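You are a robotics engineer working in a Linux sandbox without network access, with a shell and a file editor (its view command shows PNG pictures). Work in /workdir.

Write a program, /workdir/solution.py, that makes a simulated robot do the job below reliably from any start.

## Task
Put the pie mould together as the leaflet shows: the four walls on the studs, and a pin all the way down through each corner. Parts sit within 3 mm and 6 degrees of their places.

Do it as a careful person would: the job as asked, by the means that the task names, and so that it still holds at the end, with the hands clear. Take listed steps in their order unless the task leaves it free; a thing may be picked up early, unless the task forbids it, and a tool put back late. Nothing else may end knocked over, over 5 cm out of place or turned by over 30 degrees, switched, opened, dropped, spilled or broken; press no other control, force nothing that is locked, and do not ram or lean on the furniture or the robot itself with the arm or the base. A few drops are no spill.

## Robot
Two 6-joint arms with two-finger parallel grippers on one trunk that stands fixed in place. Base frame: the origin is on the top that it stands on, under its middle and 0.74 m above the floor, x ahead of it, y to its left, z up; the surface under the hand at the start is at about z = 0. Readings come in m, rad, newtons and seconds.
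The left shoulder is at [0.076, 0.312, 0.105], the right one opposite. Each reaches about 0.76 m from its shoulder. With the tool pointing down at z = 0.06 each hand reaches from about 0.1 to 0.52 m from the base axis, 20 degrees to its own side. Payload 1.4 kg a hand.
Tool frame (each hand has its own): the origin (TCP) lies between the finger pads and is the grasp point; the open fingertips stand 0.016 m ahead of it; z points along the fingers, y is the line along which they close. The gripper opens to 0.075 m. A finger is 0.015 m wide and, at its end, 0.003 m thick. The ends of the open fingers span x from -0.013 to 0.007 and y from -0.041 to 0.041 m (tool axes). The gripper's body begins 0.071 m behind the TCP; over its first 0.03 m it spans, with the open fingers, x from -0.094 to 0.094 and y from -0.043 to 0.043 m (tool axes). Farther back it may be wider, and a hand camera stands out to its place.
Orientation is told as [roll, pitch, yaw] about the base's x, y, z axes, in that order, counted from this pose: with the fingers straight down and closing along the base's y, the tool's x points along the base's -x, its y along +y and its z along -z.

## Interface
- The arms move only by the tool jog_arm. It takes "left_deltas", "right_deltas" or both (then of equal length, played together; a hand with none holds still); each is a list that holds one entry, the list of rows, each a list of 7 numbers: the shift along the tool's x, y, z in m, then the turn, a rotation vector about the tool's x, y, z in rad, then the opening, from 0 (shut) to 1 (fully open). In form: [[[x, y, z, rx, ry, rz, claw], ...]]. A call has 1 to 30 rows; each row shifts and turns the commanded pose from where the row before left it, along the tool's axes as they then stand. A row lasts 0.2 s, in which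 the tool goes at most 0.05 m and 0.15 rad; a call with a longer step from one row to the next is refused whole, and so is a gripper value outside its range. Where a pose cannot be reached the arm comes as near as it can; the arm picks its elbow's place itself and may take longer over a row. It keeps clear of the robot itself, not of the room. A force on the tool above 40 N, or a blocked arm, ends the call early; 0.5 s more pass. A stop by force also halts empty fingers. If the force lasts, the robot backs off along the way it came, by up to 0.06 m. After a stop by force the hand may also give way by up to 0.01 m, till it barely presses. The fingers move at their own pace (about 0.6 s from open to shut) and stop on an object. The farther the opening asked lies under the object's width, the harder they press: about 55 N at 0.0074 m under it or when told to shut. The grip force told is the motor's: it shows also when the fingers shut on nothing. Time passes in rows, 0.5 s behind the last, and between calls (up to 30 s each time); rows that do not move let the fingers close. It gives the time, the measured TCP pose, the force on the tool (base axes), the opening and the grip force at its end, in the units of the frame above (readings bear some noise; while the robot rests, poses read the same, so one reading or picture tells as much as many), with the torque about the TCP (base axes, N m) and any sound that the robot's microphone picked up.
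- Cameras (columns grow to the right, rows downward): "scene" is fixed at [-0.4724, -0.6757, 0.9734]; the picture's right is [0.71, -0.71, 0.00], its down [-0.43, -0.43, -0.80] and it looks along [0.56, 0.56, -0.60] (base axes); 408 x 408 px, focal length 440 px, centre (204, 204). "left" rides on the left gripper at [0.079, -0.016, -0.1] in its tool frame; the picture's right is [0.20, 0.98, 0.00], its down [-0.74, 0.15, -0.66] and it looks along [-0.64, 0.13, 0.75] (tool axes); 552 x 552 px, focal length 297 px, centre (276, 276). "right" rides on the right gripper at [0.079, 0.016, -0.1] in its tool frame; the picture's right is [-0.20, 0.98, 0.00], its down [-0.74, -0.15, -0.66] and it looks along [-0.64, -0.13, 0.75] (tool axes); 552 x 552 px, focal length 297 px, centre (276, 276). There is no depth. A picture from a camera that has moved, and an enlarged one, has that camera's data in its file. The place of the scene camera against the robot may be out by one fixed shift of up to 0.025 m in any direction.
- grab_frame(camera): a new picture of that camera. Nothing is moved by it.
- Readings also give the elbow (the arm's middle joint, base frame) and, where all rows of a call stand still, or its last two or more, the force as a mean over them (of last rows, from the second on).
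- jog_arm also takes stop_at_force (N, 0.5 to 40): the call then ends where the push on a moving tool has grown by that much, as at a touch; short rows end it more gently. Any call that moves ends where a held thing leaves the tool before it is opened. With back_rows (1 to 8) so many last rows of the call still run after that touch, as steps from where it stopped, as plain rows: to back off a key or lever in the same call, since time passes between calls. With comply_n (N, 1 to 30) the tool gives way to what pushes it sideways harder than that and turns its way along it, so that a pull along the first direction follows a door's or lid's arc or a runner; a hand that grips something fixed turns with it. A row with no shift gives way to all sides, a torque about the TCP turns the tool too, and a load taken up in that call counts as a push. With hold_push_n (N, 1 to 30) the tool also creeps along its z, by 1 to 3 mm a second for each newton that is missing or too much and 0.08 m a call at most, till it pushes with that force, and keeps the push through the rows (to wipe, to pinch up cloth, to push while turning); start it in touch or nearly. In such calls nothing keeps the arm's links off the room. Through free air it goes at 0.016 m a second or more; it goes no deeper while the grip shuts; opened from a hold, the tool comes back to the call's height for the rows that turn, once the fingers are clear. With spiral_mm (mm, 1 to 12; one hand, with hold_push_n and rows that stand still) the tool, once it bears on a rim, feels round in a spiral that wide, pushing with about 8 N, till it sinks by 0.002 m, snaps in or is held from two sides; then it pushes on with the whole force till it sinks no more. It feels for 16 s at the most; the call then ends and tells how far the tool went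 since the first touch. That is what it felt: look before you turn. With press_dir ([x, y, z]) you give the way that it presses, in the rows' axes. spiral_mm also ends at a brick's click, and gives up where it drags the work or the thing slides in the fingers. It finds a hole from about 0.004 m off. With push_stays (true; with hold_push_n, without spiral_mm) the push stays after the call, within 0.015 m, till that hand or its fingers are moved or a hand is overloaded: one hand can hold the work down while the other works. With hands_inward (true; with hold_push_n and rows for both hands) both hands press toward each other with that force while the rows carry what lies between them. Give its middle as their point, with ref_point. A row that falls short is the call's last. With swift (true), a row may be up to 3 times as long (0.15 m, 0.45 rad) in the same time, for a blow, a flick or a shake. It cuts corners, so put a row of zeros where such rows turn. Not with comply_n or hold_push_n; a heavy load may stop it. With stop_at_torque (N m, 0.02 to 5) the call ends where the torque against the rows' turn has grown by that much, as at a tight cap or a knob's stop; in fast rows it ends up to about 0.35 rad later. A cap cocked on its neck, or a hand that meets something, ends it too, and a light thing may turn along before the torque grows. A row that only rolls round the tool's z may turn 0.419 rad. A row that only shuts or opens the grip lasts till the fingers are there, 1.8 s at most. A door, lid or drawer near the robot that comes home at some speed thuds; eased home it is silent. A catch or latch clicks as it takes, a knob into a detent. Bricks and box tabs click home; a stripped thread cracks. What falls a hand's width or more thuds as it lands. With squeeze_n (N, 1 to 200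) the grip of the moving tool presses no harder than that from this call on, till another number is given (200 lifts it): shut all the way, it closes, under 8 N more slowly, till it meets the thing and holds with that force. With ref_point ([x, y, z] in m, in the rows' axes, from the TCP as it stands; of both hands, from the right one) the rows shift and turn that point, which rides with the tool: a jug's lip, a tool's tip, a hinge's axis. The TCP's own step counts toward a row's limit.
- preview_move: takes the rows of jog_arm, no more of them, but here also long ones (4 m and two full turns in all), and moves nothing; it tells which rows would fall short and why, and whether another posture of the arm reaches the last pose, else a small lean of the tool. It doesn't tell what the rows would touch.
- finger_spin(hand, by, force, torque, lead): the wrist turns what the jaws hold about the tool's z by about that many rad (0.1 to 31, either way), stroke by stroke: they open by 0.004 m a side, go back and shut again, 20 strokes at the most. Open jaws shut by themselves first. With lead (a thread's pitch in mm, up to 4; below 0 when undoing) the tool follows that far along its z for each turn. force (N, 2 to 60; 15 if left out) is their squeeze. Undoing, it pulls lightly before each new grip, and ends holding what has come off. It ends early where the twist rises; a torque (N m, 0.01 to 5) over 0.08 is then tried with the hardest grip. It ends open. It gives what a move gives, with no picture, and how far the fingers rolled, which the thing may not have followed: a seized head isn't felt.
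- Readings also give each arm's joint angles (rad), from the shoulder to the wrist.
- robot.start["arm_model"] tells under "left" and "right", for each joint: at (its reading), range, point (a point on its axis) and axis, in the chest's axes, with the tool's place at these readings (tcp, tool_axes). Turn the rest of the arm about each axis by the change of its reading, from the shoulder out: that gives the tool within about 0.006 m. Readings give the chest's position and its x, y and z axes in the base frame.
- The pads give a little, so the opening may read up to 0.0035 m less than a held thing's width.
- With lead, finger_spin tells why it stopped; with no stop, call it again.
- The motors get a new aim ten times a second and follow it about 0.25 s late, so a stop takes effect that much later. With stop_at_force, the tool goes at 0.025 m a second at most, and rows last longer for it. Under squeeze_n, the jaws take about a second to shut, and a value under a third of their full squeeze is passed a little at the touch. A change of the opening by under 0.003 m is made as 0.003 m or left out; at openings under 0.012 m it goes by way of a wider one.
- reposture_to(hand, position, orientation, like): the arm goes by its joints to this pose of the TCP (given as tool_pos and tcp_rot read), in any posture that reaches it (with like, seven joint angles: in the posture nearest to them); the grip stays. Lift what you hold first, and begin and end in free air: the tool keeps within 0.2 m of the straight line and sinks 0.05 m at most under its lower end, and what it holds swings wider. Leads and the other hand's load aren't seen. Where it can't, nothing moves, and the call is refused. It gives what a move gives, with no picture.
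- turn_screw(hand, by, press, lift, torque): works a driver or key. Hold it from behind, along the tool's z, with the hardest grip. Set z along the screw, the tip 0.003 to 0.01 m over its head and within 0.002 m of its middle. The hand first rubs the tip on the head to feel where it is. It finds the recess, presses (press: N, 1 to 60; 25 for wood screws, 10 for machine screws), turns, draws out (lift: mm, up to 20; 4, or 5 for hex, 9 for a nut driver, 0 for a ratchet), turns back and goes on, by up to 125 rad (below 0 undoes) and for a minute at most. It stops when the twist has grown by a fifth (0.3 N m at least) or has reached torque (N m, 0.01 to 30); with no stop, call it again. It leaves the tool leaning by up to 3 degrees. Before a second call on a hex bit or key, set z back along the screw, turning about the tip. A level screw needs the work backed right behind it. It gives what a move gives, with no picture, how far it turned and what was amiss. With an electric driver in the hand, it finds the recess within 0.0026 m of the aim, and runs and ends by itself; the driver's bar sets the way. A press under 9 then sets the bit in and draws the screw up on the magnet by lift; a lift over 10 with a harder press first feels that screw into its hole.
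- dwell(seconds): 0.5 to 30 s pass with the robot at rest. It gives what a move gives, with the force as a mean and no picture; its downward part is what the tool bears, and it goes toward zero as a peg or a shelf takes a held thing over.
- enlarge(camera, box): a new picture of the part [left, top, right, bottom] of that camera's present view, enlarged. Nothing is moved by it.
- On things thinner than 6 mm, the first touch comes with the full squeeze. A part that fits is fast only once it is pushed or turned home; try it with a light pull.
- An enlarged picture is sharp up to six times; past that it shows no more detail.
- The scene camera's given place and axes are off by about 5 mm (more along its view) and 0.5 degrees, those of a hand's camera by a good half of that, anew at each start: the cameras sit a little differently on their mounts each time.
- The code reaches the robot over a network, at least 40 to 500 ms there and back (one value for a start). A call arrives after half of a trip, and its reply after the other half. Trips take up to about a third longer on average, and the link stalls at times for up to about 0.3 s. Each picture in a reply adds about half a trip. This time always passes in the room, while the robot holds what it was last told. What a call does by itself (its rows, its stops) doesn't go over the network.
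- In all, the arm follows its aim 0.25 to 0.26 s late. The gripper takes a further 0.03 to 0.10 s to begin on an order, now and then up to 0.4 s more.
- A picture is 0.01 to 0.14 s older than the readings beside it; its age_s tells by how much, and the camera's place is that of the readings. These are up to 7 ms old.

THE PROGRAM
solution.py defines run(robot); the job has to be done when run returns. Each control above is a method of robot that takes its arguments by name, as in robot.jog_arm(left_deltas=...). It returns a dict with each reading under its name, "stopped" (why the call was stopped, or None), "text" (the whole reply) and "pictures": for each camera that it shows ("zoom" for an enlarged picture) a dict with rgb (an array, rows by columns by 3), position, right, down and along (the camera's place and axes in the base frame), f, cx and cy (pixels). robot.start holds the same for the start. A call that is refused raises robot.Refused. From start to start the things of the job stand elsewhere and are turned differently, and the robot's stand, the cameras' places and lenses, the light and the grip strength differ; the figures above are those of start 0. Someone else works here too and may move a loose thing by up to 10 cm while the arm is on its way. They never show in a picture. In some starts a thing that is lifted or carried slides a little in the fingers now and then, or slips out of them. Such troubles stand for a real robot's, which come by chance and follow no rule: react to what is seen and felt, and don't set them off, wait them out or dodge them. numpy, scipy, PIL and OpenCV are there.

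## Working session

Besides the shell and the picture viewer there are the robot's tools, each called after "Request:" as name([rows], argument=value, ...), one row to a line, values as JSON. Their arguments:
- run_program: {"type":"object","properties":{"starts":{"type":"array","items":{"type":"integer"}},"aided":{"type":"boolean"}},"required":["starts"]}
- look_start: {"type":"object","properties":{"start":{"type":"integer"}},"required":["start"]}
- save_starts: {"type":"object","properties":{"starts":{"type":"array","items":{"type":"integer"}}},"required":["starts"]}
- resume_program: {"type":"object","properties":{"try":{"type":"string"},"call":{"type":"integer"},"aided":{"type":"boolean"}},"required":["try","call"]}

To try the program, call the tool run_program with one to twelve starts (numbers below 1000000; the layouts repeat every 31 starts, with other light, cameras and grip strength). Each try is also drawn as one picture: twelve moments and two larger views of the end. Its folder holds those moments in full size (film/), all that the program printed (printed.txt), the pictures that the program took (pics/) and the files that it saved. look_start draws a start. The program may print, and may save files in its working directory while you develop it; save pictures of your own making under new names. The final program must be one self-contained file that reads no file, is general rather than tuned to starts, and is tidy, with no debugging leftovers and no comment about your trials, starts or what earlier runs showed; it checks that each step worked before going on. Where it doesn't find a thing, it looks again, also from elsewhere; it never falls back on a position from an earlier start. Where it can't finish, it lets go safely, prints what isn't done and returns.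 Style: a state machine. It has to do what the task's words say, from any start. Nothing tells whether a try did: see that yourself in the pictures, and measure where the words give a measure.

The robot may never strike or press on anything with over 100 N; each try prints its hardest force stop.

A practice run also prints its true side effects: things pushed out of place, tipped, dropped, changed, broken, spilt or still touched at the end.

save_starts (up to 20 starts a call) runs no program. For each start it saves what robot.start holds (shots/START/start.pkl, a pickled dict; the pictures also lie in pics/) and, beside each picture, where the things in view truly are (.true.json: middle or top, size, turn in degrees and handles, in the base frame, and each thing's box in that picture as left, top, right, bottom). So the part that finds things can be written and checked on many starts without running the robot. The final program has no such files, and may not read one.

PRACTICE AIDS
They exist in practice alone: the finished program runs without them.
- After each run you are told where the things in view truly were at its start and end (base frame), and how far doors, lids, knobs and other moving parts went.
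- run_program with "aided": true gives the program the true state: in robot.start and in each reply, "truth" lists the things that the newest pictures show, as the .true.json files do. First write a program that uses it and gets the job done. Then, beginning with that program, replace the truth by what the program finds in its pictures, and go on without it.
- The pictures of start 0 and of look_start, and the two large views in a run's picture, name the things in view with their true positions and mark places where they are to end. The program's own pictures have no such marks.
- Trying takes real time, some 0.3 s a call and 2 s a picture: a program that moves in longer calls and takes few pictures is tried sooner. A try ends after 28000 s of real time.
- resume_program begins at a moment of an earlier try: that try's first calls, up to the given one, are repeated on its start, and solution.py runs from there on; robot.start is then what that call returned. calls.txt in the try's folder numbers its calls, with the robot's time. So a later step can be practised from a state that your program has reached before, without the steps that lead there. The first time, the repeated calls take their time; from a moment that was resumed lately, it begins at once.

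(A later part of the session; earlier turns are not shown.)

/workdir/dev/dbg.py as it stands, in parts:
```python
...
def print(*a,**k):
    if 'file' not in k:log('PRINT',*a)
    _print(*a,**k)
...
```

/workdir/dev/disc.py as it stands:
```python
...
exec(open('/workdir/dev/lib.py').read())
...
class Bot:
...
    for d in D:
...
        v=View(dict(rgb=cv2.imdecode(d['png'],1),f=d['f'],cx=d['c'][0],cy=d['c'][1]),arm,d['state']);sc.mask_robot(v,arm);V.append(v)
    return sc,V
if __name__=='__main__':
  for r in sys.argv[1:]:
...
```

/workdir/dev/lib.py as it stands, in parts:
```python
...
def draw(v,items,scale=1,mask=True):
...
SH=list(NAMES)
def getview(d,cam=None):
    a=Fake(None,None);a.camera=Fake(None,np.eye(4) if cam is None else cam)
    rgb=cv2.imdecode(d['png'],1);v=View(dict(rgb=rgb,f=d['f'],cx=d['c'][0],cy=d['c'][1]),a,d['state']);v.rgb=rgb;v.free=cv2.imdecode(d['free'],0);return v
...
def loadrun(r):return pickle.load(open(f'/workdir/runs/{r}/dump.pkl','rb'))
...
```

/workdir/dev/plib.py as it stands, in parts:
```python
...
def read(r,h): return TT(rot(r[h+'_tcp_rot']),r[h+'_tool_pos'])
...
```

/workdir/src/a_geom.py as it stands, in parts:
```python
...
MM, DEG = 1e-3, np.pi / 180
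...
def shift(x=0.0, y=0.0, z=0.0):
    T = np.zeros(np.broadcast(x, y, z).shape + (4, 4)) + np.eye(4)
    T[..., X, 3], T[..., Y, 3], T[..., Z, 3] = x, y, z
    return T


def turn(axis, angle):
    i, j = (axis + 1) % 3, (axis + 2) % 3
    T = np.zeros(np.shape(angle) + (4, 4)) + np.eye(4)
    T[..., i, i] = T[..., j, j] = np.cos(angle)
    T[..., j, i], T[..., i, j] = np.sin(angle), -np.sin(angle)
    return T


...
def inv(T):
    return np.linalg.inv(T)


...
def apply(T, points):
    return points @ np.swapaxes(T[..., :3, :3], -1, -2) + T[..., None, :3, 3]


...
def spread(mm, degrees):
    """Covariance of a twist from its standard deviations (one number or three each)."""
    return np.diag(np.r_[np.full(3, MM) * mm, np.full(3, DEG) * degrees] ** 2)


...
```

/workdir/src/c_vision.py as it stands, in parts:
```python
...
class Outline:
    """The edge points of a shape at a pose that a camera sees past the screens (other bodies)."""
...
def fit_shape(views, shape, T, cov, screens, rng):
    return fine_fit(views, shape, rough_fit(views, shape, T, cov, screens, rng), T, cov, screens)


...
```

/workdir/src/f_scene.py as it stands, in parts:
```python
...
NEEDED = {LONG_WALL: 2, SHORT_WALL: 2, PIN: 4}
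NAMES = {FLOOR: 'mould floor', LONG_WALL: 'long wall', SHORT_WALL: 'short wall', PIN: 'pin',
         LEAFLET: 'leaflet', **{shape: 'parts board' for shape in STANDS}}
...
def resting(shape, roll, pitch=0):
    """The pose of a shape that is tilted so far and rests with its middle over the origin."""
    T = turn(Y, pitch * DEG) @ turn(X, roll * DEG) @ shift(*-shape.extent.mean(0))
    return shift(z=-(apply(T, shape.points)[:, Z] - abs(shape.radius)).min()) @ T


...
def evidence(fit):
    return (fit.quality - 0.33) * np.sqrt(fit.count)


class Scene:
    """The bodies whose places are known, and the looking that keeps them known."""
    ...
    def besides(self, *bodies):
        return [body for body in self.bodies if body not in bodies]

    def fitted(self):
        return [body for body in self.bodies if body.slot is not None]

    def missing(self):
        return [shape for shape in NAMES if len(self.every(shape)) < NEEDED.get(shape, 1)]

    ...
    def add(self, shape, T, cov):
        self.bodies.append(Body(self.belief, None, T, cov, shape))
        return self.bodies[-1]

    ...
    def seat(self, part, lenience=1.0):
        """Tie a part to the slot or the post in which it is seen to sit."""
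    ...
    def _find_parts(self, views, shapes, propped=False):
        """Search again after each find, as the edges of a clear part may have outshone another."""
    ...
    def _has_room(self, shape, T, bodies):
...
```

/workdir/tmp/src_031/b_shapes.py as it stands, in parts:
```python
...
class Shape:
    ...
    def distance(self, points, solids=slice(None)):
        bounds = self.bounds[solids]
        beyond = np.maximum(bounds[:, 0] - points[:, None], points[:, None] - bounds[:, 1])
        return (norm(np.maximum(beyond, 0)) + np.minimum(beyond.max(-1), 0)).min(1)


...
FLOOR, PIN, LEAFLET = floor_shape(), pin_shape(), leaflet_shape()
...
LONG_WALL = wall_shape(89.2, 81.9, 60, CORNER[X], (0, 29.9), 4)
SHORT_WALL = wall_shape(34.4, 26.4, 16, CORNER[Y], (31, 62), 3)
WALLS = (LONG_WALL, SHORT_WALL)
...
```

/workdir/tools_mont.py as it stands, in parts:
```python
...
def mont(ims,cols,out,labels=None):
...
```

```bash
cd /workdir; python dev/lean.py 032_start176 50 0.40 0.03 l 150 2>&1 | tail -24; cp tmp/a.png tmp/l176.png; python dev/lean.py 032_start182 53 0.40 0.03 l 150 2>&1 | tail -24; cp tmp/a.png tmp/l182.png
```

```text
search 29.534457206726074
58.500 [-69.75  18.52   0.02] q0.08 n891 e-7.3 [ 0.272 -0.053  0.072] [-61.  16.  59.]
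53.800 [-66.99  18.87   0.02] q0.09 n969 e-7.6 [0.368 0.121 0.068] [ -65.   19. -116.]
49.000 [47.63 19.22  0.02] q0.15 n917 e-5.4 [0.5   0.148 0.073] [53. 31. 72.]
42.829 [58.5  16.61  0.  ] q0.32 n1331 e-0.5 [0.354 0.033 0.043] [  67.   23. -116.]
42.629 [53.76 14.08  0.  ] q0.32 n1333 e-0.3 [0.351 0.026 0.048] [  55.   24. -116.]
42.457 [66.41 16.94  0.01] q0.33 n1339 e-0.2 [0.354 0.035 0.045] [  68.   25. -115.]
42.257 [ 95.05 -15.4    0.02] q0.59 n1451 e9.9 [0.352 0.029 0.051] [ 99. -25.  64.]
41.857 [-23.28  19.68   0.03] q0.09 n1017 e-7.6 [0.413 0.154 0.087] [-31.  18. -92.]
40.051 [-77.27  18.91   0.03] q0.11 n874 e-6.4 [ 0.389 -0.027  0.07 ] [-79.  20. 152.]
39.971 [ 97.61 -12.03   0.02] q0.59 n1450 e10.0 [0.352 0.028 0.051] [ 99. -25.  64.]
38.343 [ 97.64 -14.93   0.03] q0.59 n1449 e9.9 [0.352 0.029 0.051] [ 99. -24.  64.]
38.043 [ 85.86 -10.91   0.02] q0.42 n1398 e3.5 [0.352 0.029 0.047] [ 99. -20.  65.]
37.657 [-106.36   12.53    0.03] q0.47 n1312 e4.9 [0.352 0.032 0.043] [-112.   24. -116.]
37.125 [80.   19.25  0.03] q0.10 n1231 e-8.2 [ 0.402 -0.002  0.072] [ 81.  24. 149.]
36.886 [ 65.19 -10.77   0.  ] q0.31 n1389 e-0.9 [0.351 0.032 0.042] [ 80. -20.  65.]
36.586 [71.   -3.38  0.02] q0.23 n1261 e-3.6 [0.343 0.013 0.048] [81. -6. 66.]
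36.357 [67.79 -0.45  0.03] q0.23 n1246 e-3.7 [0.345 0.016 0.049] [80. -7. 66.]
35.729 [-93.82 -17.19   0.03] q0.30 n1057 e-1.0 [0.35  0.027 0.055] [-89. -11.  65.]
35.500 [-67.31  17.8    0.  ] q0.07 n720 e-7.0 [0.379 0.024 0.05 ] [-62.  17.  69.]
35.257 [77.45 12.89  0.01] q0.34 n1272 e0.5 [0.351 0.028 0.047] [  75.   24. -116.]
42.7499361038208
search 29.002103805541992
57.167 [47.63 19.22  0.02] q0.14 n1084 e-6.2 [0.534 0.02  0.074] [55. 24. 66.]
52.600 [-66.99  18.87   0.02] q0.29 n1420 e-1.5 [0.517 0.159 0.059] [-73.  20. -81.]
52.300 [-69.75  18.52   0.02] q0.14 n1093 e-6.4 [0.524 0.003 0.076] [-64.  24.  84.]
51.614 [-31.29   2.86   0.01] q0.24 n1641 e-3.8 [0.521 0.156 0.042] [-35.   0.  90.]
50.821 [-77.27  18.91   0.03] q0.16 n1231 e-5.9 [0.469 0.1   0.07 ] [-81.  18.   8.]
48.750 [-66.11  17.68   0.01] q0.29 n1472 e-1.4 [0.521 0.155 0.048] [-73.  12. -83.]
48.314 [-107.81   -5.4     0.  ] q0.23 n1349 e-3.6 [0.509 0.147 0.009] [-109.  -10.   96.]
47.086 [48.73  1.01  0.01] q0.28 n1693 e-1.9 [0.532 0.15  0.03 ] [48. -4. 93.]
46.900 [-67.31  17.8    0.  ] q0.33 n1448 e-0.2 [0.527 0.155 0.037] [-72.  16. -82.]
46.586 [-30.29  -3.3    0.02] q0.22 n1646 e-4.6 [0.517 0.156 0.049] [-35.  -4.  91.]
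45.657 [108.88  -7.36   0.01] q0.16 n1752 e-7.2 [0.495 0.153 0.036] [ 98.  -8. -94.]
45.257 [55.67 -2.43  0.02] q0.32 n1659 e-0.6 [0.524 0.152 0.045] [49. -5. 93.]
45.015 [-22.71 -11.91   0.03] q0.21 n1576 e-4.9 [0.504 0.163 0.078] [-37. -15.  97.]
44.514 [-39.1   11.87   0.01] q0.29 n1193 e-1.2 [0.523 0.157 0.05 ] [-45.   5. -87.]
44.029 [ 65.19 -10.77   0.  ] q0.30 n1707 e-1.3 [0.529 0.135 0.036] [ 52. -10.  96.]
44.000 [-23.28  19.68   0.03] q0.18 n1214 e-5.3 [0.498 0.154 0.089] [-21.  10. -56.]
43.314 [43.15 -6.88  0.01] q0.30 n1673 e-1.3 [0.526 0.149 0.042] [ 44. -13.  97.]
43.286 [-68.75   6.9    0.01] q0.35 n1504 e0.8 [0.531 0.158 0.029] [-73.   7. -87.]
43.186 [-57.34  15.06   0.  ] q0.31 n1463 e-0.7 [0.527 0.155 0.038] [-71.  14. -82.]
42.714 [108.69  11.25   0.01] q0.34 n1614 e0.3 [0.526 0.154 0.042] [110.   9. -85.]
42.616167068481445
```

View /workdir/tmp/l176.png

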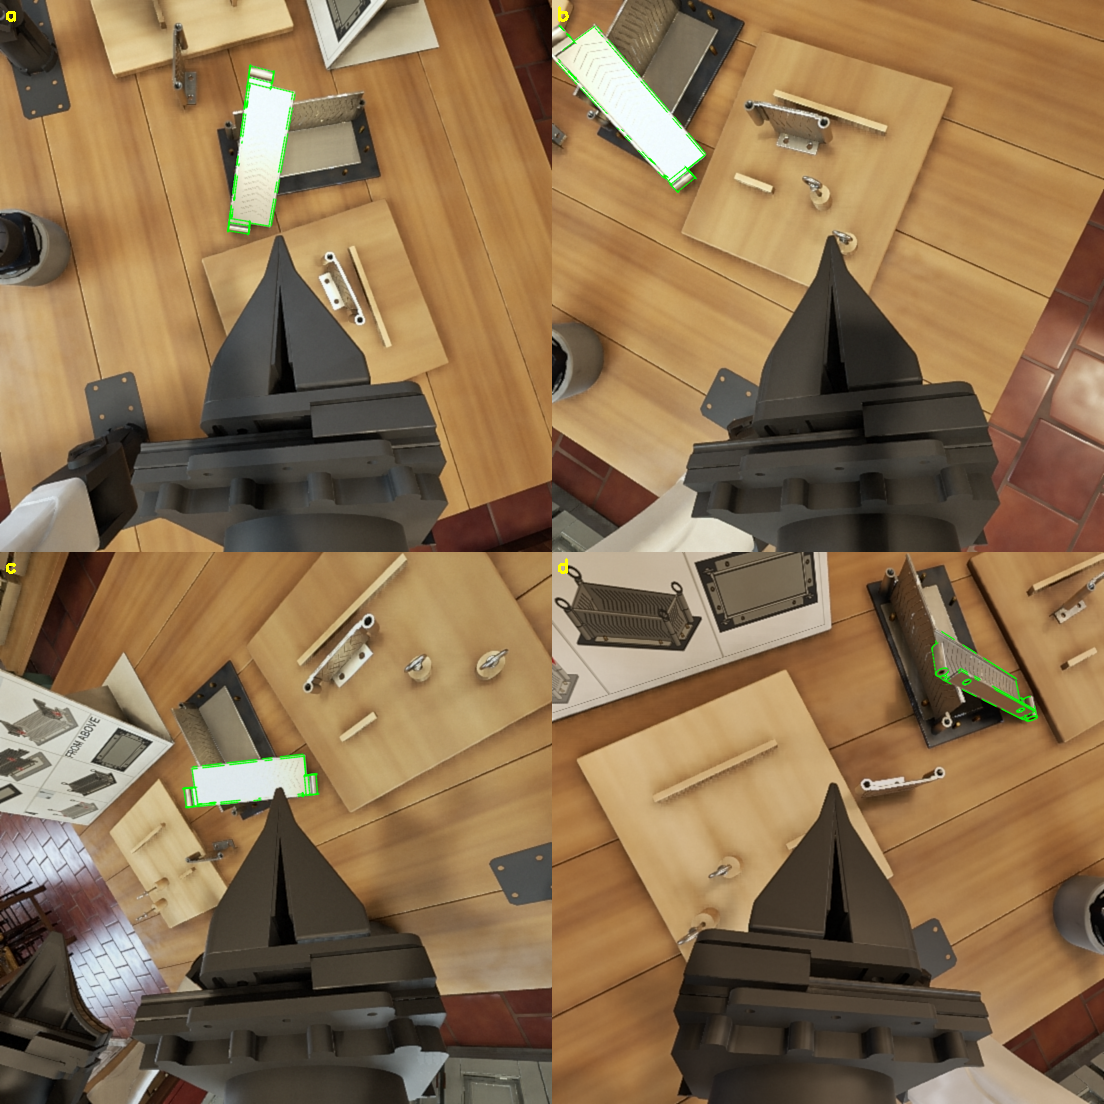

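View /workdir/tmp/l182.png

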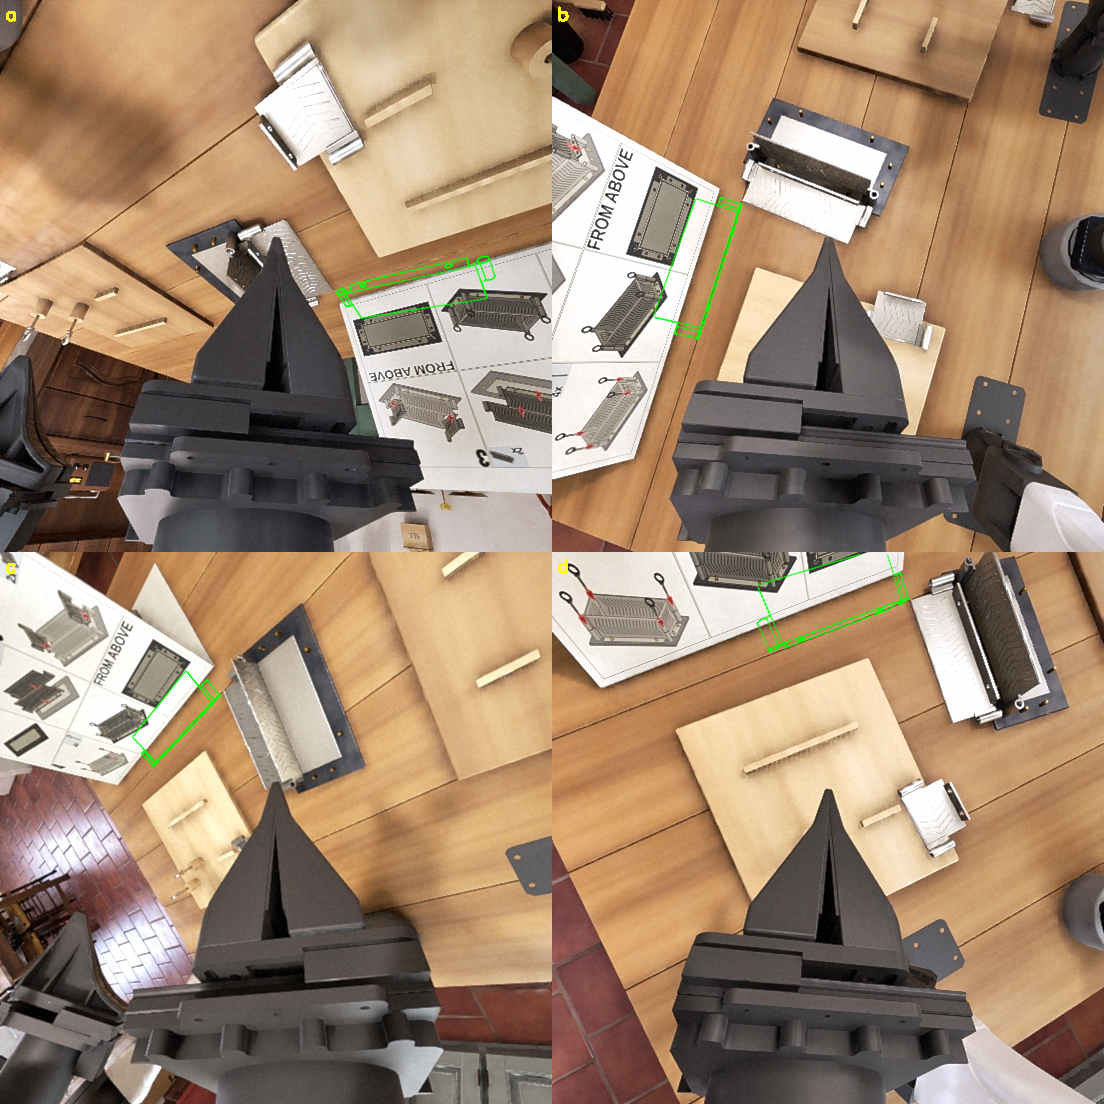

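```bash
cd /workdir; cat dev/disc.py; echo ------; cat dev/disc2.py; echo -----; cat dev/lying.py; sed -n 120,175p runs/032_start182/log.txt | cut -c1-150
```

```text
import resource
print('bare',rss())
exec(open('/workdir/dev/lib.py').read())
print('loaded',rss())
class Bot:
    def __init__(s,n):s.start=pickle.load(open(f'/workdir/shots/{n%31}/start.pkl','rb'))
def replay(r):
    D=[dict(png=d['png'],f=d['f'],c=d['c'],state=d['state'],arm=d['arm']) for d in loadrun(r)[:14]];sc=Scene(Bot(int(r.split('start')[1])));V=[]
    for d in D:
        sc.rig.restore(d['state']);arm=[a for a in sc.rig.arms if a.name==d['arm']][0]
        v=View(dict(rgb=cv2.imdecode(d['png'],1),f=d['f'],cx=d['c'][0],cy=d['c'][1]),arm,d['state']);sc.mask_robot(v,arm);V.append(v)
    return sc,V
if __name__=='__main__':
  for r in sys.argv[1:]:
    sc,V=replay(r);print('views',rss());t0=time.process_time();sc.discover(V);print(r,'done',rss(),'cpu %.0f'%(time.process_time()-t0),'missing',[NAMES[s] for s in sc.missing()])
    print('  ',' '.join('%s[%.0f %.0f %.0f]'%(NAMES[b.shape][:5],*corners(b).mean(0)*1000) for b in sc.bodies))
------
__name__='x';exec(open('/workdir/dev/disc.py').read())
import re
for r in sys.argv[1:]:
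    old=[]
    for l in open(f'/workdir/runs/{r}/log.txt'):
        m=re.search(r'found (\D+)\d+ \[(.*?)\] yaw (\S+) tilt (\S+)',l)
        if m:old.append((m[1],np.array(m[2].split(),float),float(m[3]),float(m[4])))
        elif old:break
    try:sc,V=replay(r)
    except Exception as e:print(r,'skip',e);continue
    sc.discover(V);new=[(NAMES[b.shape].replace('mould ','').replace(' wall',''),corners(b).mean(0),heading(b.pose)/DEG,np.arctan2(b.pose[2,1],b.pose[2,2])/DEG) for b in sc.bodies]
    off=new[0][1]-old[0][1];out=[]
    for n,p,y,t in old:
        c=[o for o in new if o[0]==n]
        if not c:out.append(n+' MISSING');continue
        o=min(c,key=lambda o:norm(o[1]-off-p));d=norm(o[1]-off-p);dy=(o[2]-y+180)%360-180
        if n in('floor','pin'):dy=(dy+90)%180-90
        if d>.008 or abs(dy)>6 or abs(o[3]-t)>6:out.append('%s d%.0f yaw%.0f tilt%.0f'%(n,d*1000,dy,o[3]-t))
    print(r,len(old),len(new),(off*1000).round(),out,rss()[1],flush=True)
-----
exec(open('/workdir/dev/mock.py').read())
rng=np.random.default_rng(int(sys.argv[1]));mode=sys.argv[2];res=[]
for k in range(int(sys.argv[3])):
    s=int(rng.integers(31));sc=mock(s);P=Planner(sc);fl=sc.floor
    for sh in WALLS:
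        for i,b in enumerate(sc.every(sh)):sc.belief.put(b,fl,SLOTS[sh][i],SEATED[sh]);b.slot=i
    pins=sc.every(PIN);p=pins[rng.integers(4)];c=p.pose[:2,3]
    for b in pins:
        if b is not p:sc.bodies.remove(b)
    for _ in range(5000):
        R=turn(Z,rng.uniform(0,6.3))@resting(PIN,93)
        if mode=='post':T=shift(*(c+rng.normal(0,.03,2)),.012)@R
        elif mode=='in':T=fl.pose@shift(rng.uniform(-.06,.06),rng.uniform(-.03,.03),.0095)@R
        else:T=fl.pose@shift(rng.uniform(-.18,.18),rng.uniform(-.12,.12))@R
        if body_gaps(carry(T,np.c_[PIN.points,abs(PIN.radius)])+(0,0,.001,0),sc.besides(p)).min()>0:break
    sc.belief.put(p,None,T,spread(1,1))
    try:st=P.next_step([p],[int(rng.integers(4))]);res.append('%.0f/%.0f'%(st.cost,P.daring*1000))
    except AttributeError:res.append('NO')
print(mode,' '.join(res))
 255.0    found long12 [ 0.397 -0.067  0.022] yaw 173 tilt 89 None on None
 255.0 INSPECT
 255.0    route l 1 [-0.43  0.16  1.82  0.77  0.61  0.59]
 289.2    v49 l x1.6 floor0 q0.65 n424 d[0.8 -0.9 0.4 0.2 -0.0 -0.4] 
 289.2    sits v49 long6 True q0.70 n289 d[-0.1 0.4 0.4 -0.8 0.1 -0.4] spin 180
 289.2 FETCH long12 right slot 0 cost 13.8 grip[0.0 20.5 1.5 90.0 0.0 0.0] 0.024
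 289.2    route l 1 [ 0.8  -0.5   1.85  1.45  0.    0.  ]
 297.9    route r 1 [ 0.28 -0.01  2.06  0.62 -0.62  0.02]
 302.6    v50 r x1.4 long12 q0.68 n295 d[1.0 1.5 1.1 0.3 -0.2 -0.3] 
 302.6   grasp right long12 grip[0.0 20.5 1.5 90.0 0.0 0.0] 0.024 flange
 302.6    route r 1 [ 0.48  0.64  1.15  1.41 -0.02  0.61]
 310.1    v51 r x1.0 long12 q0.69 n131 d[-2.4 -1.1 -0.8 0.6 0.2 -0.8] 
 313.0    glide r miss [ 0.  -4.2 -3.8] 0.4deg F [-3. -2.  0.]
 314.6    glide r miss [ 0.5 -2.5 -0.2] 0.3deg F [-2. -2. -0.]
 316.2    glide r miss [ 0.9 -1.6 -1.1] 0.4deg F [5. 2. 1.]
 317.8    glide r miss [ 0.6 -0.9 -1.1] 0.3deg F [1. 1. 1.]
 320.5    glide r miss [-0.3 -1.1 -1.6] 0.4deg F [-2. -1. -1.]
 322.1    glide r miss [ 0.1 -2.  -1.7] 0.3deg F [-4. -1.  0.]
 323.7    glide r miss [ 0.2 -1.1 -1.6] 0.3deg F [-5. -2. -1.]
 325.3    glide r miss [ 0.   0.2 -1.1] 0.0deg F [5. 3. 1.]
 326.9    grip r 0 -> 0.0026 53.4
 329.5    glide r miss [ 0.  -0.4 -5.5] 0.7deg F [ 0.  0. -3.]
 329.5    v52 r x1.0 long12 q0.64 n87 d[1.5 2.8 -2.5 0.3 0.4 0.7] hold[1.2 -1.8 -2.6 0.3 0.7 -0.2]
 329.5 HAND_OVER long12 right slot 0 cost 13.8 grip[0.0 20.5 1.5 90.0 0.0 0.0] 0.024
 329.5    route r 2 [ 0.56  0.34  1.82  0.22 -0.63  0.88]
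 338.3    STOP INJECTED: the held thing left the tool
 338.3 PRINT Setback in hand_over: INJECTED: the held thing left the tool.
 338.3 RECOVER
 338.3 PRINT Setback in recover: the long wall is not where it was.
 338.3 RECOVER
 338.3 SURVEY
 338.3    route r 1 [-0.8  -0.5   1.85  1.45 -0.   -0.  ]
 384.6    found floor0 [ 0.404 -0.058  0.007] yaw 173 tilt 0 None on None
 384.6    found parts board1 [ 0.342 -0.339  0.02 ] yaw -5 tilt -0 None on None
 384.6    found parts board2 [0.313 0.276 0.02 ] yaw -2 tilt 0 None on None
 384.6    found leaflet3 [0.635 0.249 0.126] yaw 1 tilt -0 None on None
 384.6    found short4 [0.234 0.156 0.022] yaw -178 tilt 91 None on None
 384.6    found long6 [ 0.41  -0.014  0.038] yaw -7 tilt -0 1 on floor0
 384.6    found short7 [ 0.151 -0.399  0.01 ] yaw -92 tilt 90 None on None
 384.6    found pin8 [ 0.299 -0.37   0.052] yaw 86 tilt 0 None on parts board1
 384.6    found pin9 [0.236 0.364 0.052] yaw 89 tilt -0 None on parts board2
 384.6    found pin10 [ 0.255 -0.417  0.052] yaw 83 tilt 0 None on parts board1
 384.6    found pin11 [0.274 0.312 0.052] yaw 84 tilt 0 None on parts board2
 384.6 INSPECT
 384.6    route l 1 [-0.51  0.14  1.88  0.61  0.44  0.34]
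 418.4    v67 l x1.6 floor0 q0.45 n454 d[0.6 -0.3 0.7 0.2 -0.0 -0.3] 
 418.4    sits v67 long6 True q0.48 n282 d[-0.0 0.4 0.2 -0.2 -0.0 -0.1] spin 180
 418.4 SURVEY
 418.4    route l 1 [ 0.8  -0.5   1.85  1.45  0.    0.  ]
 463.7    found floor0 [ 0.404 -0.059  0.007] yaw 173 tilt 0 None on None
 463.7    found parts board1 [ 0.342 -0.339  0.02 ] yaw -5 tilt -0 None on None
 463.7    found parts board2 [0.313 0.276 0.02 ] yaw -2 tilt 0 None on None
 463.7    found leaflet3 [0.635 0.249 0.126] yaw 1 tilt -0 None on None
 463.7    found short4 [0.234 0.156 0.022] yaw -178 tilt 91 None on None
 463.7    found long6 [ 0.41  -0.014  0.038] yaw -7 tilt -0 1 on floor0
 463.7    found short7 [ 0.151 -0.399  0.01 ] yaw -92 tilt 90 None on None
```

```bash
cd /workdir; cat > dev/fallen.py <<'E'
__name__='x';exec(open('/workdir/dev/disc.py').read())
def rebuild(r,first):
    D=loadrun(r);V=[];fl=None;sc=Scene(Bot(int(r.split('start')[1])))
    for d in D[first:first+14]:
        if d['obs']:
            V.append(getview(d,d['obs'][-1]['cam']))
            for o in d['obs']:
                if o['shape']==0:fl=o
    F=sc.add(FLOOR,fl['prior'],spread(1,1))
    for k,T in fl['screens']:
        b=sc.add(SH[k],T,spread(1,1))
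        if SH[k] in NEEDED:sc.seat(b,1.0)
    return sc,V
def show(sc,V,b,out='/workdir/tmp/a.png'):
    B=sc.besides(b);mont([draw(v,[(b.shape,b.pose,(0,255,0),B)],1,False) for v in sorted(V,key=lambda v:-len(Outline(v,b.shape,b.pose,B).weight))[:4]],2,out,list('abcd'))
def desc(sh,T):return '%s %s %s'%(NAMES[sh],apply(T,sh.corners).mean(0).round(3),Rotation.from_matrix(T[:3,:3]).as_euler('xyz',degrees=True).round())
E
cat > tmp/t1.py <<'E'
exec(open('/workdir/dev/fallen.py').read())
sc,V=rebuild('032_start182',53);print(len(V),[NAMES[s] for s in sc.missing()],[b.slot for b in sc.bodies])
_ad=sc._admit
def ad(views,guesses,doubt,cov,least=1.5):
    for sh,T in guesses:
        f=fit_shape(views,sh,T,doubt,sc.bodies,sc.rng);print('  ',desc(sh,T),'->',desc(sh,f.pose),'q%.2f n%d e%.1f'%(f.quality,f.count,evidence(f)),sc._has_room(sh,f.pose,sc.bodies))
    print();_ad(views,guesses,doubt,cov,least)
sc._admit=ad
t0=time.time();sc._find_parts(V,WALLS);print(time.time()-t0,[NAMES[s] for s in sc.missing()])
for roll in (-100,-110,-120,90):
  for yaw in (-8,172):
    T=shift(.405,.028)@turn(Z,yaw*DEG)@resting(LONG_WALL,roll);f=fit_shape(V,LONG_WALL,T,spread(5,6),sc.bodies,sc.rng);print(roll,yaw,desc(LONG_WALL,f.pose),'q%.2f n%d e%.1f'%(f.quality,f.count,evidence(f)),sc._has_room(LONG_WALL,f.pose,sc.bodies))
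E
python tmp/t1.py
```

```text
bare (11, 11)
loaded (96, 96)
14 ['long wall'] [None, None, None, None, None, 1, None, None, None, None, None]
   long wall [0.448 0.548 0.004] [-100.    0. -180.] -> long wall [ 0.452  0.55  -0.008] [-90.   1. 180.] q0.37 n981 e1.1 False
   long wall [0.416 0.024 0.009] [ 90.   0. 172.] -> long wall [0.416 0.028 0.013] [ 95.   1. 172.] q0.57 n945 e7.3 False
   long wall [0.416 0.548 0.004] [-100.    0. -180.] -> long wall [ 0.42   0.55  -0.008] [ -89.   -1. -180.] q0.34 n986 e0.3 False
   long wall [0.3   0.548 0.004] [-100.    0. -180.] -> long wall [ 0.301  0.55  -0.009] [-92.   0. 180.] q0.35 n832 e0.5 False
   long wall [ 0.216 -0.008  0.035] [ 0.  0. 90.] -> long wall [ 0.217 -0.01   0.031] [-2.  0. 90.] q0.28 n1570 e-2.0 True
   long wall [0.216 0.028 0.035] [ 0.  0. 90.] -> long wall [0.217 0.027 0.031] [-2.  1. 90.] q0.30 n1365 e-1.0 False
   long wall [ 0.216 -0.044  0.035] [ 0.  0. 90.] -> long wall [ 0.218 -0.045  0.031] [-3. -0. 90.] q0.23 n1450 e-3.7 True
   long wall [ 0.216 -0.076  0.035] [ 0.  0. 90.] -> long wall [ 0.217 -0.078  0.029] [-4. -1. 91.] q0.21 n1446 e-4.4 True
   long wall [0.412 0.028 0.004] [-100.    0.   -6.] -> long wall [0.415 0.025 0.004] [-105.   -1.   -7.] q0.66 n808 e9.4 False
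   long wall [0.412 0.028 0.021] [ 90.   0. 172.] -> long wall [0.416 0.027 0.014] [ 94.   0. 172.] q0.61 n938 e8.7 False
   long wall [0.448 0.54  0.016] [-100.    0. -180.] -> long wall [0.452 0.542 0.005] [-90.   6. 177.] q0.24 n998 e-2.9 False
   long wall [ 0.084 -0.292  0.021] [90.  0. 90.] -> long wall [ 0.08  -0.296  0.019] [86.  1. 91.] q0.27 n744 e-1.7 True
   long wall [0.404 0.54  0.016] [-100.    0. -180.] -> long wall [0.406 0.536 0.014] [-88.   3. 179.] q0.18 n974 e-4.6 True
   long wall [0.328 0.492 0.009] [ 90.   0. -90.] -> long wall [0.33  0.494 0.009] [ 90.  -2. -91.] q0.30 n1014 e-1.0 True
   long wall [0.084 0.296 0.021] [90.  0. 90.] -> long wall [0.081 0.293 0.02 ] [88. -1. 89.] q0.24 n814 e-2.6 True
   long wall [0.308 0.54  0.016] [-100.    0. -180.] -> long wall [0.303 0.541 0.006] [-92.   5. 177.] q0.18 n823 e-4.4 False

   long wall [0.448 0.548 0.004] [-100.    0. -180.] -> long wall [ 0.452  0.55  -0.009] [-90.   1. 180.] q0.36 n980 e1.0 False
   long wall [0.08  0.3   0.017] [90.  5. 93.] -> long wall [0.079 0.293 0.017] [88.  1. 90.] q0.25 n831 e-2.2 True
   long wall [0.08  0.296 0.017] [90. -5. 87.] -> long wall [0.079 0.291 0.014] [84. -6. 87.] q0.25 n830 e-2.3 False
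   long wall [ 0.08  -0.292  0.017] [90. -5. 87.] -> long wall [ 0.079 -0.292  0.015] [88. -3. 87.] q0.22 n798 e-3.0 True
   long wall [0.416 0.024 0.009] [ 90.   0. 172.] -> long wall [0.416 0.027 0.014] [ 94.   0. 172.] q0.61 n937 e8.6 False
   long wall [ 0.084 -0.12   0.043] [14.  5. 93.] -> long wall [ 0.085 -0.118  0.041] [11.  7. 94.] q0.25 n997 e-2.6 True
   long wall [0.416 0.548 0.004] [-100.    0. -180.] -> long wall [ 0.421  0.55  -0.008] [ -90.   -0. -180.] q0.35 n985 e0.5 False
   long wall [0.3   0.548 0.004] [-100.    0. -180.] -> long wall [ 0.301  0.548 -0.006] [-94.   4. 178.] q0.27 n826 e-1.8 False
   long wall [0.084 0.12  0.043] [14.  5. 93.] -> long wall [0.083 0.117 0.042] [15.  4. 92.] q0.23 n1059 e-3.3 True
   long wall [ 0.216 -0.008  0.035] [ 0.  0. 90.] -> long wall [ 0.217 -0.012  0.03 ] [-4. -1. 91.] q0.23 n1481 e-4.0 True
   long wall [0.216 0.028 0.035] [ 0.  0. 90.] -> long wall [0.216 0.029 0.029] [-3. -1. 91.] q0.23 n1235 e-3.6 False
   long wall [0.416 0.028 0.017] [ 90.   5. 174.] -> long wall [0.416 0.028 0.013] [ 95.   0. 172.] q0.58 n940 e7.8 False
   long wall [0.408 0.544 0.012] [-100.    5. -180.] -> long wall [0.407 0.542 0.007] [-88.   8. 176.] q0.22 n976 e-3.6 False
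   long wall [ 0.08  -0.3    0.017] [90.  5. 93.] -> long wall [ 0.079 -0.292  0.014] [83.  6. 93.] q0.26 n777 e-1.8 True
   long wall [ 0.216 -0.044  0.035] [ 0.  0. 90.] -> long wall [ 0.217 -0.044  0.029] [-3.  2. 91.] q0.24 n1457 e-3.3 True
   long wall [ 0.216 -0.076  0.035] [ 0.  0. 90.] -> long wall [ 0.217 -0.079  0.029] [-3.  2. 91.] q0.24 n1473 e-3.5 True
   long wall [0.412 0.028 0.004] [-100.    0.   -6.] -> long wall [0.415 0.025 0.004] [-105.   -2.   -7.] q0.65 n802 e9.2 False
   long wall [0.452 0.54  0.012] [-100.    5.  177.] -> long wall [0.452 0.542 0.007] [-91.  10. 175.] q0.24 n992 e-2.9 False
   long wall [0.412 0.028 0.021] [ 90.   0. 172.] -> long wall [0.416 0.027 0.014] [ 94.   0. 172.] q0.61 n937 e8.6 False
   long wall [0.448 0.54  0.016] [-100.    0. -180.] -> long wall [0.451 0.542 0.006] [-90.   6. 177.] q0.24 n998 e-2.9 False
   long wall [0.412 0.028 0.017] [ 90.  -5. 169.] -> long wall [0.416 0.027 0.014] [ 94.   0. 172.] q0.61 n939 e8.7 False
   long wall [0.084 0.116 0.043] [14. -5. 86.] -> long wall [0.083 0.114 0.041] [14. -5. 87.] q0.25 n1075 e-2.5 True
   long wall [0.328 0.488 0.012] [-100.    5.   90.] -> long wall [0.329 0.493 0.003] [-92.  10.  89.] q0.29 n806 e-1.2 False
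   long wall [ 0.084 -0.124  0.043] [14. -5. 89.] -> long wall [ 0.084 -0.12   0.041] [13. -4. 87.] q0.25 n1033 e-2.4 True
   long wall [ 0.084 -0.292  0.021] [90.  0. 90.] -> long wall [ 0.079 -0.293  0.014] [86.  6. 92.] q0.22 n775 e-2.9 True
   long wall [0.444 0.544 0.012] [-100.   -5. -177.] -> long wall [0.449 0.544 0.002] [ -93.   -2. -179.] q0.24 n981 e-2.8 True
   long wall [0.404 0.54  0.016] [-100.    0. -180.] -> long wall [0.409 0.536 0.014] [ -89.   -2. -178.] q0.19 n991 e-4.5 True
   long wall [0.328 0.492 0.009] [ 90.   0. -90.] -> long wall [0.33  0.495 0.012] [ 90.  -5. -91.] q0.28 n1064 e-1.7 True
   long wall [0.084 0.296 0.021] [90.  0. 90.] -> long wall [0.081 0.294 0.02 ] [86. -1. 89.] q0.24 n821 e-2.6 True
   long wall [ 0.084 -0.088  0.043] [14.  5. 93.] -> long wall [ 0.083 -0.09   0.042] [15.  4. 93.] q0.24 n1140 e-3.1 True
   long wall [ 0.244 -0.     0.012] [-100.    5.  -90.] -> long wall [ 0.243 -0.002  0.005] [-105.    4.  -91.] q0.26 n1577 e-2.7 True
   long wall [ 0.508 -0.604  0.043] [  0.  -5. 177.] -> long wall [ 0.502 -0.604  0.043] [   3.    1. -180.] q0.24 n751 e-2.5 True
   long wall [0.308 0.54  0.016] [-100.    0. -180.] -> long wall [0.303 0.543 0.003] [-95.   4. 177.] q0.19 n829 e-4.1 False
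   long wall [0.244 0.028 0.009] [90.  0. 90.] -> long wall [0.243 0.03  0.003] [89.  0. 90.] q0.28 n1456 e-2.0 True
   long wall [0.384 0.564 0.043] [-0. -5. -3.] -> long wall [0.386 0.564 0.04 ] [ 5. -1. -0.] q0.21 n1006 e-3.8 True
   long wall [0.412 0.544 0.012] [-100.   -5. -177.] -> long wall [0.415 0.539 0.01 ] [ -92.   -6. -176.] q0.21 n971 e-3.6 True

92.01624703407288 ['long wall']
-100 -8 long wall [0.415 0.025 0.004] [-105.   -1.   -7.] q0.65 n808 e9.2 False
-100 172 long wall [0.414 0.025 0.   ] [-82.   1. 172.] q0.42 n1091 e2.9 False
-110 -8 long wall [0.415 0.026 0.006] [-109.    0.   -7.] q0.65 n803 e9.0 False
-110 172 long wall [ 0.414  0.022 -0.003] [-98.  -1. 174.] q0.33 n1176 e0.1 False
-120 -8 long wall [0.415 0.026 0.008] [-111.    0.   -8.] q0.67 n815 e9.6 False
-120 172 long wall [ 0.413  0.024 -0.006] [-116.    1.  173.] q0.31 n1244 e-0.8 False
90 -8 long wall [0.405 0.027 0.001] [83. -0. -8.] q0.27 n1245 e-2.1 False
90 172 long wall [0.416 0.029 0.012] [ 94.   1. 172.] q0.57 n931 e7.2 False
```

```bash
cd /workdir; cat > tmp/t2.py <<'E'
exec(open('/workdir/dev/fallen.py').read())
sc,V=rebuild('032_start182',53)
for roll,yaw in ((-100,-8),(-120,-8),(92,172)):
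    T=shift(.415,.028,.003)@turn(Z,yaw*DEG)@resting(LONG_WALL,roll);f=fit_shape(V,LONG_WALL,T,spread(4,3.5),sc.bodies,sc.rng);print(roll,yaw,desc(LONG_WALL,f.pose),'q%.2f n%d e%.1f'%(f.quality,f.count,evidence(f)),'low %.1f'%(apply(f.pose,LONG_WALL.points)[:,2].min()*1000))
    for b in sc.bodies:
        own=apply(inv(b.pose)@f.pose,LONG_WALL.points);low,high=b.shape.extent;box=((own>low-2*MM)&(own<high+2*MM)).all(1).mean();d=b.shape.distance(own)
        if box>0:print('    ',NAMES[b.shape],'box %.2f'%box,'d<-3.5 %.2f d<0 %.2f d<2 %.2f d<4 %.2f'%((d<-.0035).mean(),(d<0).mean(),(d<.002).mean(),(d<.004).mean()))
w=[b for b in sc.fitted()][0]
for nm,T in (('same',np.eye(4)),('y3',shift(y=.003)),('y6',shift(y=.006)),('y-6',shift(y=-.006)),('y10',shift(y=.01)),('flip',turn(Z,np.pi)),('x10',shift(x=.01)),('z10',shift(z=.01))):
    d=LONG_WALL.distance(apply(T,LONG_WALL.points));print(nm,'d<2 %.2f d<4 %.2f'%((d<.002).mean(),(d<.004).mean()))
print(LONG_WALL.extent,SHORT_WALL.extent)
E
python tmp/t2.py; cat src/b_shapes.py
```

```text
bare (11, 11)
loaded (96, 96)
-100 -8 long wall [0.415 0.025 0.004] [-105.   -1.   -7.] q0.62 n1059 e9.5 low -1.1
     mould floor box 0.37 d<-3.5 0.00 d<0 0.18 d<2 0.22 d<4 0.25
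     long wall box 0.16 d<-3.5 0.00 d<0 0.02 d<2 0.06 d<4 0.21
-120 -8 long wall [0.415 0.026 0.007] [-110.    1.   -8.] q0.59 n1139 e8.9 low 2.6
     mould floor box 0.26 d<-3.5 0.00 d<0 0.00 d<2 0.06 d<4 0.17
     long wall box 0.25 d<-3.5 0.00 d<0 0.04 d<2 0.17 d<4 0.18
92 172 long wall [0.416 0.028 0.013] [ 96.   0. 172.] q0.59 n1302 e9.3 low 1.1
     mould floor box 0.23 d<-3.5 0.00 d<0 0.00 d<2 0.10 d<4 0.14
     long wall box 0.12 d<-3.5 0.00 d<0 0.00 d<2 0.08 d<4 0.09
same d<2 1.00 d<4 1.00
y3 d<2 0.75 d<4 1.00
y6 d<2 0.48 d<4 0.53
y-6 d<2 0.51 d<4 0.57
y10 d<2 0.28 d<4 0.37
flip d<2 0.45 d<4 0.53
x10 d<2 0.78 d<4 0.89
z10 d<2 0.34 d<4 0.38
[[-0.1045 -0.0012  0.    ]
 [ 0.1045  0.0171  0.0623]] [[-0.049  -0.0012  0.    ]
 [ 0.049   0.0171  0.0623]]


# ------------------------------------------------------------------ drawings of the things

class Shape:
    """Solids (for hiding and collisions) and points along the edges that a camera may see."""

    def __init__(self, step, contrast=3.0):
        self.step, self.contrast = step * MM, contrast  # an edge with this contrast counts half
        self.boxes, self.rods, self._edges = [], [], []

    def edge(self, points, directions, radius=0.0):
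        """With a radius, the points lie on a rod's axis and stand for one side of its outline."""
        self._edges.append(np.c_[points * MM, np.broadcast_to(directions, points.shape),
                                 np.full((len(points), 2), (radius * MM, len(self._edges)))])

    def line(self, a, b, radius=0.0):
        a, b = np.array(a, float), np.array(b, float)
        count = max(1, int(norm(b - a) * MM / self.step + 0.37))
        self.edge(a + np.outer((np.arange(count) + 0.5) / count, b - a), (b - a) / norm(b - a), radius)

    def circle(self, centre, axis, size, count=14, radius=0.0):
        rim = turn(axis, np.arange(count) * 2 * np.pi / count + 0.1)[:, :3]
        self.edge(centre + size * rim[..., (axis + 1) % 3], rim[..., (axis + 2) % 3], radius)

    def box(self, *spans, edges=True):
        spans = np.sort(np.array(spans, float))
        self.boxes.append(spans.T * MM)
        for a, b in combinations(np.array(list(product(*spans))), 2):
            if edges and (a != b).sum() == 1 and norm(b - a) > 3.3:
                self.line(a, b)

    def rod(self, centre, axis, span, radius, ends=(0, 1), count=14):
        tips = np.array([centre, centre], float)
        tips[:, axis] = span
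        self.rods.append((axis, tips * MM, radius * MM))
        self.line(*tips, radius)
        self.line(*tips, -radius)
        for end in ends:
            self.circle(tips[end], axis, radius, count)

    def finish(self):
        """Drop the edges that lie inside or flush with a solid, and derive the collision data."""
        rows = np.vstack(self._edges)
        points, along = rows[:, :3], rows[:, 3:6]
        across = np.roll(along, 1, 1), np.roll(along, 2, 1)
        filled = sum(self.holds(points + 2e-4 * (i * across[0] + j * across[1])).astype(int)
                     for i, j in product((-1, 1), repeat=2))
        rows = rows[(rows[:, 6] != 0) | (abs(along).max(1) < 1 - 1e-9) | (filled % 2 == 1)]
        self.points, self.along, self.radius = rows[:, :3], rows[:, 3:6], rows[:, 6]
        self.group = rows[:, 7].astype(int)
        self.bounds = np.array(self.boxes + [tips + np.outer((-r, r), np.arange(3) != axis)
                                             for axis, tips, r in self.rods])
        self.extent = np.array([self.bounds[:, 0].min(0), self.bounds[:, 1].max(0)])
        self.corners = np.array(list(product(*self.extent.T)))
        self.balls = np.c_[self.points, abs(self.radius)][::2]
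        return self

    def holds(self, points):
        inside = np.zeros(len(points), bool)
        for low, high in self.boxes:
            inside |= ((points > low) & (points < high)).all(1)
        for axis, (low, high), radius in self.rods:
            inside |= ((points[:, axis] > low[axis]) & (points[:, axis] < high[axis])
                       & (norm(np.delete(points - low, axis, 1)) < radius))
        return inside

    def outline(self, eye):
        sideways = np.cross(self.along, eye - self.points)
        return self.points + sideways * (self.radius / (norm(sideways) + 1e-12))[:, None]

    def hides(self, eye, points, skin=1.2e-4):
        """Which of the points the solids hide from the eye."""
        rays = np.where(abs(points - eye) < 1e-9, 1e-9, points - eye)
        hidden = np.zeros(len(points), bool)

        def crossed(enter, leave):
            return (enter < leave) & (enter < 1) & (leave > 0)

        def through(low, high, ray):
            a, b = (low + skin - eye) / ray, (high - skin - eye) / ray
            return np.minimum(a, b), np.maximum(a, b)

        enter, leave = through(*self.extent, rays)
        near = np.flatnonzero(crossed(enter.max(1), leave.min(1)))
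        if len(near) == 0:
            return hidden
        for low, high in self.boxes:
            enter, leave = through(low, high, rays[near])
            hidden[near] |= crossed(enter.max(1), leave.min(1))
        for axis, (low, high), radius in self.rods:
            flat, off = np.delete(rays[near], axis, 1), np.delete(eye - low, axis)
            square, mixed = (flat ** 2).sum(1), flat @ off
            root = np.sqrt(np.maximum(mixed ** 2 - square * (off @ off - (radius - skin) ** 2), 0))
            enter, leave = through(low, high, rays[near])
            hidden[near] |= crossed(np.maximum((-mixed - root) / square, enter[:, axis]),
                                    np.minimum((-mixed + root) / square, leave[:, axis]))
        return hidden

    def distance(self, points, solids=slice(None)):
        bounds = self.bounds[solids]
        beyond = np.maximum(bounds[:, 0] - points[:, None], points[:, None] - bounds[:, 1])
        return (norm(np.maximum(beyond, 0)) + np.minimum(beyond.max(-1), 0)).min(1)


class Assembly:
    """A body and those that are fixed to it, taken as one shape."""
    outline = Shape.outline

    def __init__(self, base, parts):
        self.members = [(base.shape, np.eye(4))] + [(part.shape, part.local) for part in parts]
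        self.step, self.contrast = base.shape.step, base.shape.contrast
        self.points = np.vstack([apply(T, shape.points) for shape, T in self.members])
        self.along = np.vstack([shape.along @ T[:3, :3].T for shape, T in self.members])
        self.radius = np.concatenate([shape.radius for shape, _ in self.members])
        self.group = np.concatenate([shape.group + 100 * i for i, (shape, _) in enumerate(self.members)])

    def hides(self, eye, points):
        return np.any([shape.hides(apply(inv(T), eye[None])[0], apply(inv(T), points))
                       for shape, T in self.members], 0)


QUADRANTS = list(product((-1, 1), repeat=2))
PLATE_TOP, STUD_TOP, BOARD_TOP, POST_TOP = 6.5, 17.0, 12.0, 42.0
WALL_TOP, FLANGE_WIDTH, HOLE_OUT, KNUCKLE_OUT = 62.2, 17.1, 9.3, 6.1
CORNER, POSTS = (98.5, 43.0), ((-40, 35), (-80, 85.3))
PIN_TIP, PIN_COLLAR, PIN_SEAT = -67.0, -14.3, 81.5


def floor_shape():
    shape = Shape(5)
    shape.box((-116.2, 116.2), (-59.3, 59.3), (0, PLATE_TOP))
    shape.box((-89.1, 89.1), (-33.7, 33.7), (PLATE_TOP, 9.5))
    for (i, j), (x, y) in product(QUADRANTS, ((60, 46.1), (101.7, 16))):
        shape.rod((i * x, j * y, 0), Z, (PLATE_TOP, STUD_TOP - 2.5), 2.9, ends=())
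        shape.circle((i * x, j * y, STUD_TOP), Z, 2.0, 8)
    return shape.finish()


def wall_shape(length, flange, hole, knuckle, knuckle_span, step):
    """x runs along the wall, y outward to the flange, z up from its foot; lengths are halves."""
    shape = Shape(step)
    shape.box((-length, length), (-1.1, 0.3), (0, WALL_TOP - 1.5))
    shape.box((-flange, flange), (0, FLANGE_WIDTH), (0, 2.7))
    shape.rod((0, 0.4, WALL_TOP - 1.5), X, (1 - length, length - 1), 1.55, ends=())
    for i in (-1, 1):
        for z in (0, 2.7):
            shape.circle((i * hole, HOLE_OUT, z), Z, 3.8)
        shape.rod((i * knuckle, KNUCKLE_OUT, 0), Z, knuckle_span, 6, count=18)
        shape.circle((i * knuckle, KNUCKLE_OUT, knuckle_span[1]), Z, 4.3)
        shape.box((i * (knuckle - 11.6), i * (knuckle - 4)), (-0.2, 3.4), knuckle_span)
    return shape.finish()


def pin_shape():
    """The origin is the ring's middle, z points up the pin and y through the ring."""
    shape = Shape(3, contrast=1.6)  # the shaft mirrors what is around it
    shape.rod((0, 0, 0), Z, (PIN_TIP + 3, PIN_COLLAR), 2, ends=())
    shape.rod((0, 0, 0), Z, (PIN_COLLAR, PIN_COLLAR + 3), 5.1)
    for radius in (-1.95, 1.95):
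        shape.circle((0, 0, 0), Y, 9.9, 24, radius)
    for i in (-1, 1):
        shape.box((i * 8.5, i * 11.3), (-1.5, 1.5), (-4, 4), edges=False)
        shape.box((-4, 4), (-1.5, 1.5), (i * 8.5, i * 11.3), edges=False)
    return shape.finish()


def board_shape(hand):
    """A board with two rails and two posts; the two boards are mirror images."""
    shape = Shape(8)
    shape.box((-145, 145), (-130, 130), (0, BOARD_TOP))
    shape.box((62.6, 70), (-75, 75), (BOARD_TOP, 24))
    shape.box((-53.9, -46.5), (-81.3 * hand, -29.3 * hand), (BOARD_TOP, 24))
    for x, y in POSTS:
        shape.rod((x, y * hand, 0), Z, (BOARD_TOP, POST_TOP), 11)
    return shape.finish()


def leaflet_shape():
    """The leaflet's face, leaning back toward x, with z up along it."""
    shape = Shape(14)
    shape.box((0, 3), (-210, 210), (0, 297))
    shape.box((3, 40), (-210, 210), (0, 297), edges=False)
    return shape.finish()


FLOOR, PIN, LEAFLET = floor_shape(), pin_shape(), leaflet_shape()
LEAFLET_REST = shift(z=5 * MM) @ turn(Y, 28 * DEG)
BOARDS = {hand: board_shape(hand) for hand in (1, -1)}
LONG_WALL = wall_shape(89.2, 81.9, 60, CORNER[X], (0, 29.9), 4)
SHORT_WALL = wall_shape(34.4, 26.4, 16, CORNER[Y], (31, 62), 3)
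WALLS = (LONG_WALL, SHORT_WALL)


def wall_slots(headings, out):
    return turn(Z, np.array(headings) * DEG) @ shift(0, (out - KNUCKLE_OUT) * MM, PLATE_TOP * MM)


# Where the parts belong in the mould floor's frame, and where the pins wait in a board's frame.
SLOTS = {LONG_WALL: wall_slots((0, 180), CORNER[Y]), SHORT_WALL: wall_slots((90, 270), CORNER[X]),
         PIN: shift(*(np.array(QUADRANTS) * CORNER * MM).T, PIN_SEAT * MM)}
STANDS = {shape: shift(*(np.array(POSTS) * (1, hand) * MM).T, (BOARD_TOP - PIN_TIP) * MM) @ turn(Z, np.pi / 2)
          for hand, shape in BOARDS.items()}
SPINS = turn(Z, np.arange(0, 360, 30) * DEG)
# The points of a part that are lined up on its way down, and those that show that it sits.
AIM_POINTS = {LONG_WALL: np.array([(-75, HOLE_OUT, 0), (75, HOLE_OUT, 0), (0, 0, 30)]) * MM,
              SHORT_WALL: np.array([(-25, HOLE_OUT, 0), (25, HOLE_OUT, 0), (0, 0, 35)]) * MM,
              PIN: np.array([(0, 0, PIN_TIP), (0, 0, -40)]) * MM}
SEAT_POINTS = {**AIM_POINTS, PIN: np.array([(0, 0, PIN_COLLAR)]) * MM}
```

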